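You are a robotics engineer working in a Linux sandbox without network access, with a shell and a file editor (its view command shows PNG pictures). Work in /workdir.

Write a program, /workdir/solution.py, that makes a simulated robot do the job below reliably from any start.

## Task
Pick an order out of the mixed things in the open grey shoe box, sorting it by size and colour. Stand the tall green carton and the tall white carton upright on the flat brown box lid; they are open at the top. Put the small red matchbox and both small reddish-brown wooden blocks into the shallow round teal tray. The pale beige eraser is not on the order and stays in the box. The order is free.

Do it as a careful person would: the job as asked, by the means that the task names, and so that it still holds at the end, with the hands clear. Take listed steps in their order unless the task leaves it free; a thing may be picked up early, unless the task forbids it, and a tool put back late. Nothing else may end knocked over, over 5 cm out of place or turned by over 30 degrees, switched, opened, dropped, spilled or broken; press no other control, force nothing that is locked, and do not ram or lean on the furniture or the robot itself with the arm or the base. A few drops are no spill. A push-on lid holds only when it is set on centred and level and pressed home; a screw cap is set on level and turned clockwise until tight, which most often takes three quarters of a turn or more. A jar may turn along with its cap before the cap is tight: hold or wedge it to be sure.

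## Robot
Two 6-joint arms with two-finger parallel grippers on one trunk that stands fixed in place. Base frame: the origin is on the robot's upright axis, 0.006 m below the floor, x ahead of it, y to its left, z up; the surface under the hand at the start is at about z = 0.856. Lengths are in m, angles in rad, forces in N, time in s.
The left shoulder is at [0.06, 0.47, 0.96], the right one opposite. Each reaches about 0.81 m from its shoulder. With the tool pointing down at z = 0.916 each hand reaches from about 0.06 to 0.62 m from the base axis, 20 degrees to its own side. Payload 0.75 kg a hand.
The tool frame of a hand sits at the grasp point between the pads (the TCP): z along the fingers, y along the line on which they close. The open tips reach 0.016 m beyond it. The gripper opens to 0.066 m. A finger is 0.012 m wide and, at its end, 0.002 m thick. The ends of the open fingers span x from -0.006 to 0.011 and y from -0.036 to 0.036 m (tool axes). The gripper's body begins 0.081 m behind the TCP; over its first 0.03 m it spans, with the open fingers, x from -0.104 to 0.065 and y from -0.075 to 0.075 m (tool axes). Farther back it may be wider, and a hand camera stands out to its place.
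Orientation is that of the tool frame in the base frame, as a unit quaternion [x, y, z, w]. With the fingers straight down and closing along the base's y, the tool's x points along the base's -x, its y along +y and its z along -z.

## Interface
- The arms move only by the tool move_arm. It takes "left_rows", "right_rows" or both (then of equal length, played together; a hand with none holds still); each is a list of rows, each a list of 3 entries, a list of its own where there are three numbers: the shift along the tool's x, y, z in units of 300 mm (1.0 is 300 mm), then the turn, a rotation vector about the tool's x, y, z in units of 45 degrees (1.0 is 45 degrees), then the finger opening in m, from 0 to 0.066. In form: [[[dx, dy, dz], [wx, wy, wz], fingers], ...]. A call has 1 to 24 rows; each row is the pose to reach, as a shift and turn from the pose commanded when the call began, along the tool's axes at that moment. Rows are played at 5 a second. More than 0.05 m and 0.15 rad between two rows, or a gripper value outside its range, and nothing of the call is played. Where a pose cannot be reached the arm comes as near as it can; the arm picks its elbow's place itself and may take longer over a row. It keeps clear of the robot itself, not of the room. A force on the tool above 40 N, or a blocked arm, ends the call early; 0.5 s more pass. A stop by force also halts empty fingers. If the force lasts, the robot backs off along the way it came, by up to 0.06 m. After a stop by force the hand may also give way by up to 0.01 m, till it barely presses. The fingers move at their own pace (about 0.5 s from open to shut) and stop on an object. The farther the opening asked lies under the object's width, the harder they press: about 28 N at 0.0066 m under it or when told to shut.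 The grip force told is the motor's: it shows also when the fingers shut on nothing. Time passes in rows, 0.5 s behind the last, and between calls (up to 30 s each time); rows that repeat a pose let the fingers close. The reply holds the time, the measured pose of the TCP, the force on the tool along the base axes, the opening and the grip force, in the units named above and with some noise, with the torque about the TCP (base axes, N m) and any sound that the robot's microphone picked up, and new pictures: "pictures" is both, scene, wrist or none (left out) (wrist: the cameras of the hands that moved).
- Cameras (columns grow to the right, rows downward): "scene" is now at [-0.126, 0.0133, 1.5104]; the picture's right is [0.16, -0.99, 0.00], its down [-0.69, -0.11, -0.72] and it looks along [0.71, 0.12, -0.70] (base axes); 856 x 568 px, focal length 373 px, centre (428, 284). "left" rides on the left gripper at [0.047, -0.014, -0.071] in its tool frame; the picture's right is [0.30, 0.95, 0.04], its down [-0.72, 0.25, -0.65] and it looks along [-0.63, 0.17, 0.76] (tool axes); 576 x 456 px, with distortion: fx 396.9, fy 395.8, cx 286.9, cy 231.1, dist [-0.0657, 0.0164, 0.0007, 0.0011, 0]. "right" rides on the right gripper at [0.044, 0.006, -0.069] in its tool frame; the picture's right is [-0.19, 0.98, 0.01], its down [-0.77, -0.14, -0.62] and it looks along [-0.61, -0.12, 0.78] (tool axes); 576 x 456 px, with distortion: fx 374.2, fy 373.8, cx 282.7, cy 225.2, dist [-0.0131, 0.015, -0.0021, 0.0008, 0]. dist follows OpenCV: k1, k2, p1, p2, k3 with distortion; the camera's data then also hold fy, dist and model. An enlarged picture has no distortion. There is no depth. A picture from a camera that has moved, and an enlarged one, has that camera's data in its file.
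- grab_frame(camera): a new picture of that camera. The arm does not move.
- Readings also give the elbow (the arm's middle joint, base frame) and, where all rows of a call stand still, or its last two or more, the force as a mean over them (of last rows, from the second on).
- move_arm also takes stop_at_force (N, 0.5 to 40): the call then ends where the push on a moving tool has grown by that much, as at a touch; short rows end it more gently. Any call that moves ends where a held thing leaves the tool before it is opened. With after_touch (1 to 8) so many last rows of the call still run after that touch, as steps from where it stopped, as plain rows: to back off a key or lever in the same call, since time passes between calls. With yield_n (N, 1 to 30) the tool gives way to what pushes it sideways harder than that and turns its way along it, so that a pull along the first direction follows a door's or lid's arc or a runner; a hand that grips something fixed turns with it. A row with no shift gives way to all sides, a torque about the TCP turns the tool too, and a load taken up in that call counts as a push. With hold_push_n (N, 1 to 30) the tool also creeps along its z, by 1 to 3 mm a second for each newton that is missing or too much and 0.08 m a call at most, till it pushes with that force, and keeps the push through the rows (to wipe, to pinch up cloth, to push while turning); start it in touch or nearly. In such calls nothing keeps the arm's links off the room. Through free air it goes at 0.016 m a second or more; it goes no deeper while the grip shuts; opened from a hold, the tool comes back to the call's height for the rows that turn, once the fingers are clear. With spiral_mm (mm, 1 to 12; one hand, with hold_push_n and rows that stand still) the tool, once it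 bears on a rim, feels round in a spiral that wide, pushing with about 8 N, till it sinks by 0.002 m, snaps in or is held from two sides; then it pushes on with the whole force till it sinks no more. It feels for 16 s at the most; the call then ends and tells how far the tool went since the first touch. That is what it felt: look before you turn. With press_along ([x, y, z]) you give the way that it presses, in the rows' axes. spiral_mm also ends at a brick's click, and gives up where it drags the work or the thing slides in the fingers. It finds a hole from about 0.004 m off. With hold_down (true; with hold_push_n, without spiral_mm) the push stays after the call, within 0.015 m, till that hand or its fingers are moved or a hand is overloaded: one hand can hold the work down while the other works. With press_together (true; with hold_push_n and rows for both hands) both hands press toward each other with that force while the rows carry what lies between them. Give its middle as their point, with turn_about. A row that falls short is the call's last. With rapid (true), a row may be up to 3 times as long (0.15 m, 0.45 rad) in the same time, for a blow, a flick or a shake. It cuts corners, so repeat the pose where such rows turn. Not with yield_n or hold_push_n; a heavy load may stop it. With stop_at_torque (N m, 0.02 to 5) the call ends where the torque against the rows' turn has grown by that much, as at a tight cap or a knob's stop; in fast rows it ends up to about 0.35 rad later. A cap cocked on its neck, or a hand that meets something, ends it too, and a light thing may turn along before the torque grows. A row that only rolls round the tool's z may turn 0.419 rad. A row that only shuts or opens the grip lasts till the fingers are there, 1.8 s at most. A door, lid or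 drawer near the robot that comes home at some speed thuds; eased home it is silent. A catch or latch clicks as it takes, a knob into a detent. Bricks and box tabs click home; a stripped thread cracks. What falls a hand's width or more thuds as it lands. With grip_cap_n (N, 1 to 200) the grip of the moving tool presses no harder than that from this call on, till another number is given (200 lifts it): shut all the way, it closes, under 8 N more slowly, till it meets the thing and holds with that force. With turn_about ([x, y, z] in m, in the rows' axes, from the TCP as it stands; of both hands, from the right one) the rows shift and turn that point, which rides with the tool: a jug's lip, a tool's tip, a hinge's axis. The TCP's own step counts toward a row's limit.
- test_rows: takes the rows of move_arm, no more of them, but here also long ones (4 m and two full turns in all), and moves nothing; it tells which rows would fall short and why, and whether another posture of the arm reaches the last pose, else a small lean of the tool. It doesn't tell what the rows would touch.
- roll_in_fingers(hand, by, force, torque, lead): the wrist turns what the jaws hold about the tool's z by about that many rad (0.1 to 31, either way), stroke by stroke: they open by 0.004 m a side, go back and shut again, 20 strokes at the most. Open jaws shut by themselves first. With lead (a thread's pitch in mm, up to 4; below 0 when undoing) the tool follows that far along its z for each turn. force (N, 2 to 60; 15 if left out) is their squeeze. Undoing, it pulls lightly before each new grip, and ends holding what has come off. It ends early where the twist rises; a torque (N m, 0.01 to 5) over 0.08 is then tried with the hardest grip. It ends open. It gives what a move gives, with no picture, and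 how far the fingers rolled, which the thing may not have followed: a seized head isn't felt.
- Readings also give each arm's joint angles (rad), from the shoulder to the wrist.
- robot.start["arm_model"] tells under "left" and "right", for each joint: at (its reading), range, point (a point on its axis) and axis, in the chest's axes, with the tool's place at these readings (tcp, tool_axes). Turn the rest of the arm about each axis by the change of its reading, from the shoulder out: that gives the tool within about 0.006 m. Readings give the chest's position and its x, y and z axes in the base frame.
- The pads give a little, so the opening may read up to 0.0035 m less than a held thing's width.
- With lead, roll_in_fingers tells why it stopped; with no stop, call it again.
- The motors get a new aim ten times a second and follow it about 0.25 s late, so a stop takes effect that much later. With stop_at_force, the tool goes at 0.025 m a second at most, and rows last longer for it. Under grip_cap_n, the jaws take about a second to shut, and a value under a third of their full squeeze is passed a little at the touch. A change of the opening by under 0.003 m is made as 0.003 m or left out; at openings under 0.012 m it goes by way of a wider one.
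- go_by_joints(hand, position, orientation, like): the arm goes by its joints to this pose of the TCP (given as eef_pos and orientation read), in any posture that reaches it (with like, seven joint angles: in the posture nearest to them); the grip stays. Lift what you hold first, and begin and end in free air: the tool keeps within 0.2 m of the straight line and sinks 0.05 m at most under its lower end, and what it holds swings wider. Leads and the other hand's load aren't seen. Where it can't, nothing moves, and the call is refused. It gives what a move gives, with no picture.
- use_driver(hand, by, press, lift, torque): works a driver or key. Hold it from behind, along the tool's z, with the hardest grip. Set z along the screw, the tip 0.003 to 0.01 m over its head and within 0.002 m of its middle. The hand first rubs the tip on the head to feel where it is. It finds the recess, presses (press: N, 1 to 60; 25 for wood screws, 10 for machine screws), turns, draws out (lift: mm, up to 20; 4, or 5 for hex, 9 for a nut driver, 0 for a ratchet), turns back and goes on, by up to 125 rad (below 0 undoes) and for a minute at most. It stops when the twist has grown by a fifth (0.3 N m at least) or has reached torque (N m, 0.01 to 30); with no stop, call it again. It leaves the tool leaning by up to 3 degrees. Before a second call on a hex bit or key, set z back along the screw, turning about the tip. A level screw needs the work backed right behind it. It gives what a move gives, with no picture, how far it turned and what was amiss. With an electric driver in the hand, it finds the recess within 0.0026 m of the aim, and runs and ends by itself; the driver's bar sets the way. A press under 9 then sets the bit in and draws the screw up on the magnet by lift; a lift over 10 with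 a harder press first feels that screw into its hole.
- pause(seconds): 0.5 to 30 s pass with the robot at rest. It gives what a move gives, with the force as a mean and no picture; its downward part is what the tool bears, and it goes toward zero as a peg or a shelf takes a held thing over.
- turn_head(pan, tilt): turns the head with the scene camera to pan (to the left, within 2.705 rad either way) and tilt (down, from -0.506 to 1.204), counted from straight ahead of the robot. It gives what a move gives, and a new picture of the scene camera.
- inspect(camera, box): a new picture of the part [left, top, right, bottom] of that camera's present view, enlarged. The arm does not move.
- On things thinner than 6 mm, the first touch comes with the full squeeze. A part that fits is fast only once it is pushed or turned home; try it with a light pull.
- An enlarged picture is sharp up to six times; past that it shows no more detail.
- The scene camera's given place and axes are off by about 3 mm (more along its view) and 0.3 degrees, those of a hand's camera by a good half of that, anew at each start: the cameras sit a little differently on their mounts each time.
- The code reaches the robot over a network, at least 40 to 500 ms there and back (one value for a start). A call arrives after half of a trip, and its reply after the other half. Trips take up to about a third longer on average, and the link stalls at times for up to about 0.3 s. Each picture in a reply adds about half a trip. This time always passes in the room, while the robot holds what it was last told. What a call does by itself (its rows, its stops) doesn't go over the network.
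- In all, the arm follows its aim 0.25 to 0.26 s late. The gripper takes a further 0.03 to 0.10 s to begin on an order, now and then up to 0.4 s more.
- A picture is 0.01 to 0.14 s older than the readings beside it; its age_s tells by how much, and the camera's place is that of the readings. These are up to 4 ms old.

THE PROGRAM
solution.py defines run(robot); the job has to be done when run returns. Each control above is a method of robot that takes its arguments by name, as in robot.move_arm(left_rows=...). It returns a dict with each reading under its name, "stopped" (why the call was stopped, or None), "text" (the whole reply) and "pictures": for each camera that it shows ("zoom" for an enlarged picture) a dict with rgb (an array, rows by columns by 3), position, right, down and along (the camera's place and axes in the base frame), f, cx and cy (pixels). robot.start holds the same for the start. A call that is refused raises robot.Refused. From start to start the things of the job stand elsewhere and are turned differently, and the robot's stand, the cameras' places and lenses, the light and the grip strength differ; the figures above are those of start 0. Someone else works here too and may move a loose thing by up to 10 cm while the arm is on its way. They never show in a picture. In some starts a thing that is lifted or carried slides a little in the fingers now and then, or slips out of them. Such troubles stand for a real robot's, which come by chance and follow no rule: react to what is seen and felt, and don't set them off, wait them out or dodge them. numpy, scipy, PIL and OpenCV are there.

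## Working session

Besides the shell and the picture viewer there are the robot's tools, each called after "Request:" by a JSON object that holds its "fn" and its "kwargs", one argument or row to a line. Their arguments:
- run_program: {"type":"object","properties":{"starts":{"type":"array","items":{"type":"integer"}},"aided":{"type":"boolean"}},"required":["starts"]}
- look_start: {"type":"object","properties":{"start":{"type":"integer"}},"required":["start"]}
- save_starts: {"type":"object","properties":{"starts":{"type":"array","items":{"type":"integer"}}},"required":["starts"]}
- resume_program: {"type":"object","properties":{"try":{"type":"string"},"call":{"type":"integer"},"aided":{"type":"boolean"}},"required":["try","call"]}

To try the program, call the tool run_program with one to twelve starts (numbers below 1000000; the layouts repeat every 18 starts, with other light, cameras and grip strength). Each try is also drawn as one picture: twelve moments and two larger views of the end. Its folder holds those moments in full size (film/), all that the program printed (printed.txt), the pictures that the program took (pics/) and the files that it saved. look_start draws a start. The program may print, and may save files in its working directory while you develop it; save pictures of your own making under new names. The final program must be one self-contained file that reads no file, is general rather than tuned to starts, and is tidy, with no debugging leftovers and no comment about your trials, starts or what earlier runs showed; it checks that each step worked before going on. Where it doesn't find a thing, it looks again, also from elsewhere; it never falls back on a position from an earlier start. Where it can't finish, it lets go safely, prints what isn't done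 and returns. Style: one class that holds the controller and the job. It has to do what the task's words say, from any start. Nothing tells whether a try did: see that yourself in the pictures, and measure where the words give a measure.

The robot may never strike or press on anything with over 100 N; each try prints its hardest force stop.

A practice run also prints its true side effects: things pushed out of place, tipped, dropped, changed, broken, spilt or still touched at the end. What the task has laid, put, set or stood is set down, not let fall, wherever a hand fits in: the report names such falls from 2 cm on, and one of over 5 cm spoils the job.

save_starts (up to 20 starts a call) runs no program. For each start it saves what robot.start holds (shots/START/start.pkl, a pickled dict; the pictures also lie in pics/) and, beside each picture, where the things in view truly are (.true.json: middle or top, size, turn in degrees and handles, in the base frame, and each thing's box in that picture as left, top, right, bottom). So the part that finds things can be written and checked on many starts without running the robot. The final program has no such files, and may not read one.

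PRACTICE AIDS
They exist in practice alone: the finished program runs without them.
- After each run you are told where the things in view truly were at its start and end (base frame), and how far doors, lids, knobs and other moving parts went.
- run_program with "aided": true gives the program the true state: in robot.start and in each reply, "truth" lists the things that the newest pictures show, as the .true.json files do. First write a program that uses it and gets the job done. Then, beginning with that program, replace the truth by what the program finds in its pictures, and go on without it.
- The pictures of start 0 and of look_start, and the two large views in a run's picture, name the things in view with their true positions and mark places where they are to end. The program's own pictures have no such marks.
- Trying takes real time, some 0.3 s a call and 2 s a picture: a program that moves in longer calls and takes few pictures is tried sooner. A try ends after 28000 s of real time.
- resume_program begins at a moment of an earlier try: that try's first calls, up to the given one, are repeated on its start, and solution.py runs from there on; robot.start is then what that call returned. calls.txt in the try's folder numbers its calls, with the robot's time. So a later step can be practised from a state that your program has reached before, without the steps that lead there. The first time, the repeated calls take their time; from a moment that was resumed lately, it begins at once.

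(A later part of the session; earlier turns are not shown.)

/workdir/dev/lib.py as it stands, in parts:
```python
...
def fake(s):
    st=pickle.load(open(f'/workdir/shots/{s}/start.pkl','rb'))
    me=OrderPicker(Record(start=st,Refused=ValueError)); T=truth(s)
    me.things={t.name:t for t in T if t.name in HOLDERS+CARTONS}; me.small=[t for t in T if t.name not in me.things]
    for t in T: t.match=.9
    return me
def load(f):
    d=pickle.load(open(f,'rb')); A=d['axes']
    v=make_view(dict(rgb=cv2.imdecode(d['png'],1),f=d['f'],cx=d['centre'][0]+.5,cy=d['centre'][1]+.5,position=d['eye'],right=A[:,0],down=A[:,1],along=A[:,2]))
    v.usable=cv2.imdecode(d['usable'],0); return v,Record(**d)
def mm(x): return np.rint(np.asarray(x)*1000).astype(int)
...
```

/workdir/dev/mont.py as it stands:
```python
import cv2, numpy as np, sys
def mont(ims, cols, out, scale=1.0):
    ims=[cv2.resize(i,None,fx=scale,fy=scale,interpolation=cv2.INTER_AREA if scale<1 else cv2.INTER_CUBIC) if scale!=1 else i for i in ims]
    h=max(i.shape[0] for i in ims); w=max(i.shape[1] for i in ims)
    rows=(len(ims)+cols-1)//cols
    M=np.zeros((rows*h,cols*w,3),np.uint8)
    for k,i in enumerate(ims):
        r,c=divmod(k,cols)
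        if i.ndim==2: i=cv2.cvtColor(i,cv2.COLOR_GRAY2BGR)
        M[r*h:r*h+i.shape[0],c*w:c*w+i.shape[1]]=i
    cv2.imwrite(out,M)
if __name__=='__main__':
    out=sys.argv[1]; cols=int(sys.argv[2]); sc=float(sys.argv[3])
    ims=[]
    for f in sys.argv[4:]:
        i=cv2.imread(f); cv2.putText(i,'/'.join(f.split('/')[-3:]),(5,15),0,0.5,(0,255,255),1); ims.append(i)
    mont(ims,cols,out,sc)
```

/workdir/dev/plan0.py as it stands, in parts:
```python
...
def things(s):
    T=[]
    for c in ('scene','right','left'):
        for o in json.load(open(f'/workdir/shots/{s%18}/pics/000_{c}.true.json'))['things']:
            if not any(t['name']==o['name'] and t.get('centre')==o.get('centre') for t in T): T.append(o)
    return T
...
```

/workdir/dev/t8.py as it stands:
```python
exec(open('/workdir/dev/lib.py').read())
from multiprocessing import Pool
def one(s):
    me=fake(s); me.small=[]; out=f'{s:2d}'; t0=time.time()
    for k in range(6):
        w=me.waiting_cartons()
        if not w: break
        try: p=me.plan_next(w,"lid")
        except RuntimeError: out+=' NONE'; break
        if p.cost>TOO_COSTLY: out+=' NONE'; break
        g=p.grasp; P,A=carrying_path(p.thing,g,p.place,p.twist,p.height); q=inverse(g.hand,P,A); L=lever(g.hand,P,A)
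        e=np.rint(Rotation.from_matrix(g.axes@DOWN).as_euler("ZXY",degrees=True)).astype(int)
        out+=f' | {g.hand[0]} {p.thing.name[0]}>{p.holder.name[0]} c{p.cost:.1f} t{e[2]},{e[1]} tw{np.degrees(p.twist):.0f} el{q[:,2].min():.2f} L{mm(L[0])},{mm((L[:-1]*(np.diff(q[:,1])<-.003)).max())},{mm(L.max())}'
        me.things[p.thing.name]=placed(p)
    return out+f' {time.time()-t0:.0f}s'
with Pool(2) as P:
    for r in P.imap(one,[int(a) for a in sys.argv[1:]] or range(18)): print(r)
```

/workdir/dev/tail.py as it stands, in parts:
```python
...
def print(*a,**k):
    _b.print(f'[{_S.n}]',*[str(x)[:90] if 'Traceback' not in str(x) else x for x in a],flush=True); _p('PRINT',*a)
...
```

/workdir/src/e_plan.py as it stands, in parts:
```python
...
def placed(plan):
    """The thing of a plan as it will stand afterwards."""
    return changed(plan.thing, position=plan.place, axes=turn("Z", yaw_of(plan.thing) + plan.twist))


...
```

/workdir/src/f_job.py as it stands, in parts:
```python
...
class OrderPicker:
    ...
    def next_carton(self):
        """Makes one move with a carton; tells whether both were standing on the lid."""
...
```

```bash
cd /workdir && cat dev/lib.py dev/tail.py dev/build.sh && cat > dev/t26.py <<'EOF'
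exec(open('/workdir/dev/lib.py').read())
v,d=load('runs/023_start2033/d084_scene.pkl')
me=fake(17); me.things=d.things; me.small=[]
for t in me.things.values(): t.match=.9
def co(p): print(p.grasp.hand,p.thing.name,p.holder.name,mm(p.thing.position),mm(p.place),round(p.cost,1)); me.things[p.thing.name]=placed(p)
me.carry_out=co
for k in range(5):
    if me.next_carton(): print('done'); break
EOF
OMP_NUM_THREADS=1 python dev/t26.py
```

```text
import sys,glob,pickle,json,time; sys.path.insert(0,'/workdir/dev')
for _f in sorted(glob.glob('/workdir/src/*.py')): exec(compile(open(_f).read(),_f,'exec'))
from mont import mont
from plan0 import things as true_things
np.set_printoptions(precision=1,suppress=True,linewidth=220)
NM={'pasta box':'green carton','fragrant rice box':'white carton','shoe box':'box','box lid':'lid','matchbox':'matchbox','cedar block':'block','suede eraser':'eraser','teal lid':'tray'}
def conv(o):
    n=NM.get(o['name'])
    if n is None: return None
    if n=='tray': return new_thing(n,np.array(o['top'])-[0,0,.004],0)
    p=[*o['centre'][:2],o['foot_top_z'][0]]; y=np.radians(o.get('yaw',0))
    if n=='box': return new_thing(n,p,y+np.pi/2)
    if n=='lid': return new_thing(n,p,y+np.pi/2)
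    return new_thing(n,p,y,o['size'])
def truth(s): return [t for t in map(conv,true_things(s)) if t]+([new_thing('matchbox',[.286,-.209,.858],np.radians(-92),[.05,.028,.013])] if s%18==17 else [])
def named(T,n): return [t for t in T if t.name==n][0]
def dots(im,st,col=(255,0,255)):
    for a in st[0::2]:
        if abs(a).max()<3000: cv2.circle(im,(int(a[0]*16),int(a[1]*16)),16,col,-1,cv2.LINE_AA,4)
def bgr(v):
    im=v.rgb[...,::-1].copy(); im[v.usable==0]=im[v.usable==0]//2+np.uint8([60,0,0]); return im
def label(im,t): cv2.putText(im,t,(5,20),0,.6,(0,255,255),2); return im
def err(a,t):
    dy=(np.degrees(yaw_of(a)-yaw_of(t))+90)%180-90
    return f"{a.name[:5]:5s} {a.match:.2f} d{np.round((a.position-t.position)*1000).astype(int)} {dy:4.0f} s{np.round((a.size-t.size)*1000).astype(int)}"
def show(im,v,ts,col=(255,0,255)):
    for t in ts: dots(im,project(v,points_of(t,strokes_of(v,t,[o for o in ts if o is not t],150 if t.size.max()>.1 else 50))),col)
    return im

def fake(s):
    st=pickle.load(open(f'/workdir/shots/{s}/start.pkl','rb'))
    me=OrderPicker(Record(start=st,Refused=ValueError)); T=truth(s)
    me.things={t.name:t for t in T if t.name in HOLDERS+CARTONS}; me.small=[t for t in T if t.name not in me.things]
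    for t in T: t.match=.9
    return me
def load(f):
    d=pickle.load(open(f,'rb')); A=d['axes']
    v=make_view(dict(rgb=cv2.imdecode(d['png'],1),f=d['f'],cx=d['centre'][0]+.5,cy=d['centre'][1]+.5,position=d['eye'],right=A[:,0],down=A[:,1],along=A[:,2]))
    v.usable=cv2.imdecode(d['usable'],0); return v,Record(**d)
def mm(x): return np.rint(np.asarray(x)*1000).astype(int)
def desc(t): return f'{t.name}{mm(t.position)} y{np.degrees(yaw_of(t)):.0f} s{mm(t.size)} m{t.match:.2f}'


# ================= DEV TAIL
import time as _t, pickle as _pk, traceback as _tb, builtins as _b
np.set_printoptions(precision=1,suppress=True,linewidth=220)
_S=Record(n=0,me=None,k=0,log=[],view=None)
def _p(*a):
    with open('log.txt','a') as f: _b.print(f'[{_S.n:3d} {_S.me.readings["time_s"]:3.0f}]',*a,file=f)
def print(*a,**k):
    _b.print(f'[{_S.n}]',*[str(x)[:90] if 'Traceback' not in str(x) else x for x in a],flush=True); _p('PRINT',*a)
def _mm(x): return np.rint(np.asarray(x)*1000).astype(int)
def _d(t): return f'{t.name}{_mm(t.position)} y{np.degrees(yaw_of(t)):.0f} s{_mm(t.size)} m{t.match:.2f}'
def _pd(p):
    if p.cost>99: return 'none'
    g=p.grasp
    return f'{p.cost:.1f} {g.hand} {p.thing.name} g{g.cost:.1f} w{getattr(g,"width",0)*1000:.0f}/{g.opening*1000:.0f} {np.rint(Rotation.from_matrix(g.axes@DOWN).as_euler("ZXY",degrees=True)).astype(int)} off{_mm(g.offset)} back{_mm(g.back)} -> {getattr(getattr(p,"holder",0),"name","DRAG")}{_mm(p.place)} tw{np.degrees(p.twist):.0f}'
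def _save(v,ts,tag):
    im=v.rgb[...,::-1].copy(); im[v.usable==0]=im[v.usable==0]//2+np.uint8([60,0,0])
    for t in ts:
        for a in project(v,points_of(t,strokes_of(v,t,[o for o in ts if o is not t],150 if t.size.max()>.1 else 40)))[::2]:
            if abs(a).max()<3000: cv2.circle(im,(int(a[0]*16),int(a[1]*16)),16,(255,0,255),-1,cv2.LINE_AA,4)
    cv2.imwrite(f'v{_S.n:03d}_{tag}.jpg',im)
def _wrap(name,after):
    f=getattr(OrderPicker,name)
    def g(self,*a,**k):
        _S.me=self; r=f(self,*a,**k); after(self,r,*a,**k); return r
    setattr(OrderPicker,name,g)
def _gw(name,after):
    f=globals()[name]
    def g(*a,**k):
        r=f(*a,**k); after(r,*a,**k); return r
    globals()[name]=g
def _call(s,r,c,**k):
    _S.n+=1
    ex=[l for l in r['text'].split('\n') if not l.startswith(('left_','right_','time_s','chest','head','stops so')) and 'joints allow' not in l and 'pics/' not in l]
    if c=='go_by_joints': _p('anchor',k['hand'],_mm(np.array(r[k['hand']+'_eef_pos'])-k['position']),r['stopped'] or '')
    if c in('move_arm','pause') and (ex or r['stopped']): _p('TEXT',ex,[s.joints(h).round(2).tolist() for h in SIDE if h+'_rows' in k])
_wrap('call',_call)
def _follow(s,r,h,P,A,pace=.033):
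    if pace<.03 or norm(r)>.008: _p(' ',h[0],_mm(s.pose(h)[0]),'lag',_mm(r),'F',np.rint(s.readings[h+'_contact_force']).astype(int),'M',round(float(np.cross(s.pose(h)[1][:,1],UP)@s.readings[h+'_moment']),2),'w',_mm(s.readings[h+'_grip_width']))
_wrap('follow',_follow)
_wrap('set_fingers',lambda s,r,h,o,**k:'pictures' in k or _p('  fingers',h,round(o,3),s.readings[h+'_grip_width'],s.readings[h+'_finger_force']))
def _keep(s,r,*a,**k):
    _S.view=r
    _pk.dump(dict(png=cv2.imencode('.png',r.rgb)[1],f=r.f,centre=r.centre,eye=r.eye,axes=r.axes,usable=cv2.imencode('.png',r.usable)[1],things=s.things,small=s.small,
        poses={h:s.pose(h) for h in SIDE},errors={h:s.arms[h].errors for h in SIDE},widths={h:s.readings[h+'_grip_width'] for h in SIDE}),open(f'd{_S.n:03d}_{a[0] if isinstance(a[0],str) else "scene"}.pkl','wb'))
def _play(s,r,h,P,A,**k):
    r=s.readings
    _S.log.append(dict(n=_S.n,hand=h,cmd=inverse(h,P[-1],A[-1]),q=s.joints(h),laden=s.arms[h].laden,drag=s.arms[h].drag,F=r[h+'_contact_force'],M=r[h+'_moment'],w=r[h+'_grip_width'],opening=s.arms[h].opening))
_wrap('play',_play)
_wrap('scene_view',_keep); _wrap('hand_view',_keep)
_gw('align',lambda r,*a:_p('  align',_mm(r[1]),f'{r[3]:.2f}'))
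_gw('find_again',lambda r,v,t,o:(_p('again',_d(r),'shift',_mm(r.position-t.position)),_save(v,o+[r],'again')))
_gw('find_small',lambda r,v,p,o,*a:(_p('small:',*map(_d,r)),_save(v,o+r,'small')))
_wrap('survey',lambda s,r,*a:[_p('survey',_d(t)) for t in s.things.values()])
_wrap('measure_cartons',lambda s,r:[_p('measured',_d(s.things[n])) for n in CARTONS])
_wrap('calibrate',lambda s,r,h:(_p('calibrated',h,_mm(s.arms[h].errors)),[_save(v,s.others(),f'cal{i}') for i,v in enumerate(r)]))
_wrap('look_around',lambda s,r,*a:(_p('around',r,*[_d(t) if r else f'{t.match:.2f}' for t in s.things.values()]),_save(_S.view,list(s.things.values()),'around')))
_wrap('plan_next',lambda s,r,*a:_p('PLAN',_pd(r)))
def run(robot):
    t0=_t.time()
    try: OrderPicker(robot).work()
    except Exception: print(_tb.format_exc())
    _pk.dump(_S.log,open('moves.pkl','wb'))
    _p('END real',round(_t.time()-t0),'cpu',round(_t.process_time()),'MB',__import__('resource').getrusage(0).ru_maxrss>>10)
cd /workdir; cat src/*.py > solution.py; [ "$1" = final ] || cat dev/tail.py >> solution.py; python3 -c "import ast;ast.parse(open('solution.py').read())"; wc -l solution.py
left green carton lid [321 102 890] [350 214 890] 0.4
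right white carton lid [ 349 -144  859] [345  73 890] 1.5
done
```

```bash
cd /workdir && OMP_NUM_THREADS=1 timeout 560 python dev/t8.py 2>&1 | cut -c1-200 | tail -60; bash dev/build.sh; cp solution.py dev/solution_026.py
```

```text
 0 | l g>l c3.4 t12,3 tw15 el1.12 L494,494,494 | l w>l c0.5 t48,0 tw0 el1.17 L524,524,524 10s
 1 | l g>l c0.7 t36,0 tw15 el1.19 L461,461,461 | l w>l c0.6 t48,0 tw0 el1.16 L526,526,526 3s
 2 | l g>l c1.3 t42,0 tw0 el1.14 L543,543,543 | r w>b c3.7 t36,0 tw0 el1.29 L468,468,508 | l w>l c0.8 t54,0 tw0 el1.16 L552,552,552 7s
 3 | l g>l c0.7 t42,0 tw0 el1.14 L545,545,545 | r w>b c3.9 t30,0 tw15 el1.18 L467,467,519 | l w>l c1.0 t54,0 tw0 el1.15 L556,556,556 10s
 4 | l g>l c4.2 t42,3 tw0 el1.10 L529,529,529 | r w>b c3.7 t42,0 tw0 el1.27 L509,509,544 | l w>l c0.6 t60,0 tw0 el1.17 L536,536,536 16s
 5 | l g>l c1.0 t42,0 tw0 el1.19 L468,468,468 | l w>l c0.6 t48,0 tw0 el1.16 L546,546,546 4s
 6 | l g>l c2.5 t36,3 tw0 el1.11 L527,527,527 | r w>b c3.7 t30,0 tw0 el1.21 L504,504,524 | l w>l c0.5 t42,0 tw15 el1.13 L538,538,538 9s
 7 | l g>l c0.7 t30,0 tw0 el1.11 L515,515,515 | r w>b c3.0 t42,0 tw0 el1.23 L467,467,517 | l w>l c0.4 t36,0 tw0 el1.15 L521,521,521 9s
 8 | l g>l c0.6 t36,0 tw30 el1.18 L467,467,467 | l w>l c0.3 t42,0 tw15 el1.20 L515,515,515 2s
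 9 | l g>l c0.5 t30,0 tw0 el1.17 L451,451,451 | l w>l c0.5 t48,0 tw0 el1.15 L532,532,532 4s
10 | l g>l c2.2 t30,3 tw0 el1.13 L522,522,522 | r w>b c3.5 t54,0 tw15 el1.21 L524,524,557 | l w>l c0.5 t36,0 tw0 el1.14 L524,524,524 10s
11 | l g>l c0.9 t66,0 tw0 el1.16 L551,551,551 | r w>b c4.5 t24,0 tw-15 el1.16 L475,475,517 | l w>l c1.7 t60,0 tw0 el1.11 L559,559,559 8s
12 | l g>l c0.5 t36,0 tw0 el1.15 L505,505,505 | r w>b c2.7 t24,0 tw0 el1.20 L469,469,518 | l w>l c0.4 t36,0 tw0 el1.14 L520,520,520 9s
13 | l g>l c0.9 t30,0 tw15 el1.12 L516,516,516 | l w>l c2.3 t54,0 tw15 el1.16 L568,568,568 4s
14 | l g>l c0.6 t42,0 tw0 el1.15 L542,542,542 | r w>b c3.9 t24,0 tw0 el1.19 L469,469,512 | l w>l c1.2 t48,0 tw0 el1.14 L558,558,558 10s
15 | l g>l c0.3 t12,0 tw15 el1.14 L442,442,442 | l w>l c0.2 t24,0 tw0 el1.15 L489,489,489 3s
16 | l g>l c0.7 t36,0 tw0 el1.14 L533,533,533 | r w>b c4.1 t36,0 tw0 el1.21 L513,513,552 | l w>l c0.8 t54,0 tw0 el1.14 L539,539,539 8s
17 | l g>l c1.5 t60,0 tw0 el1.17 L561,561,561 | r w>l c1.9 t60,0 tw30 el1.17 L408,408,576 3s
1710 solution.py
```

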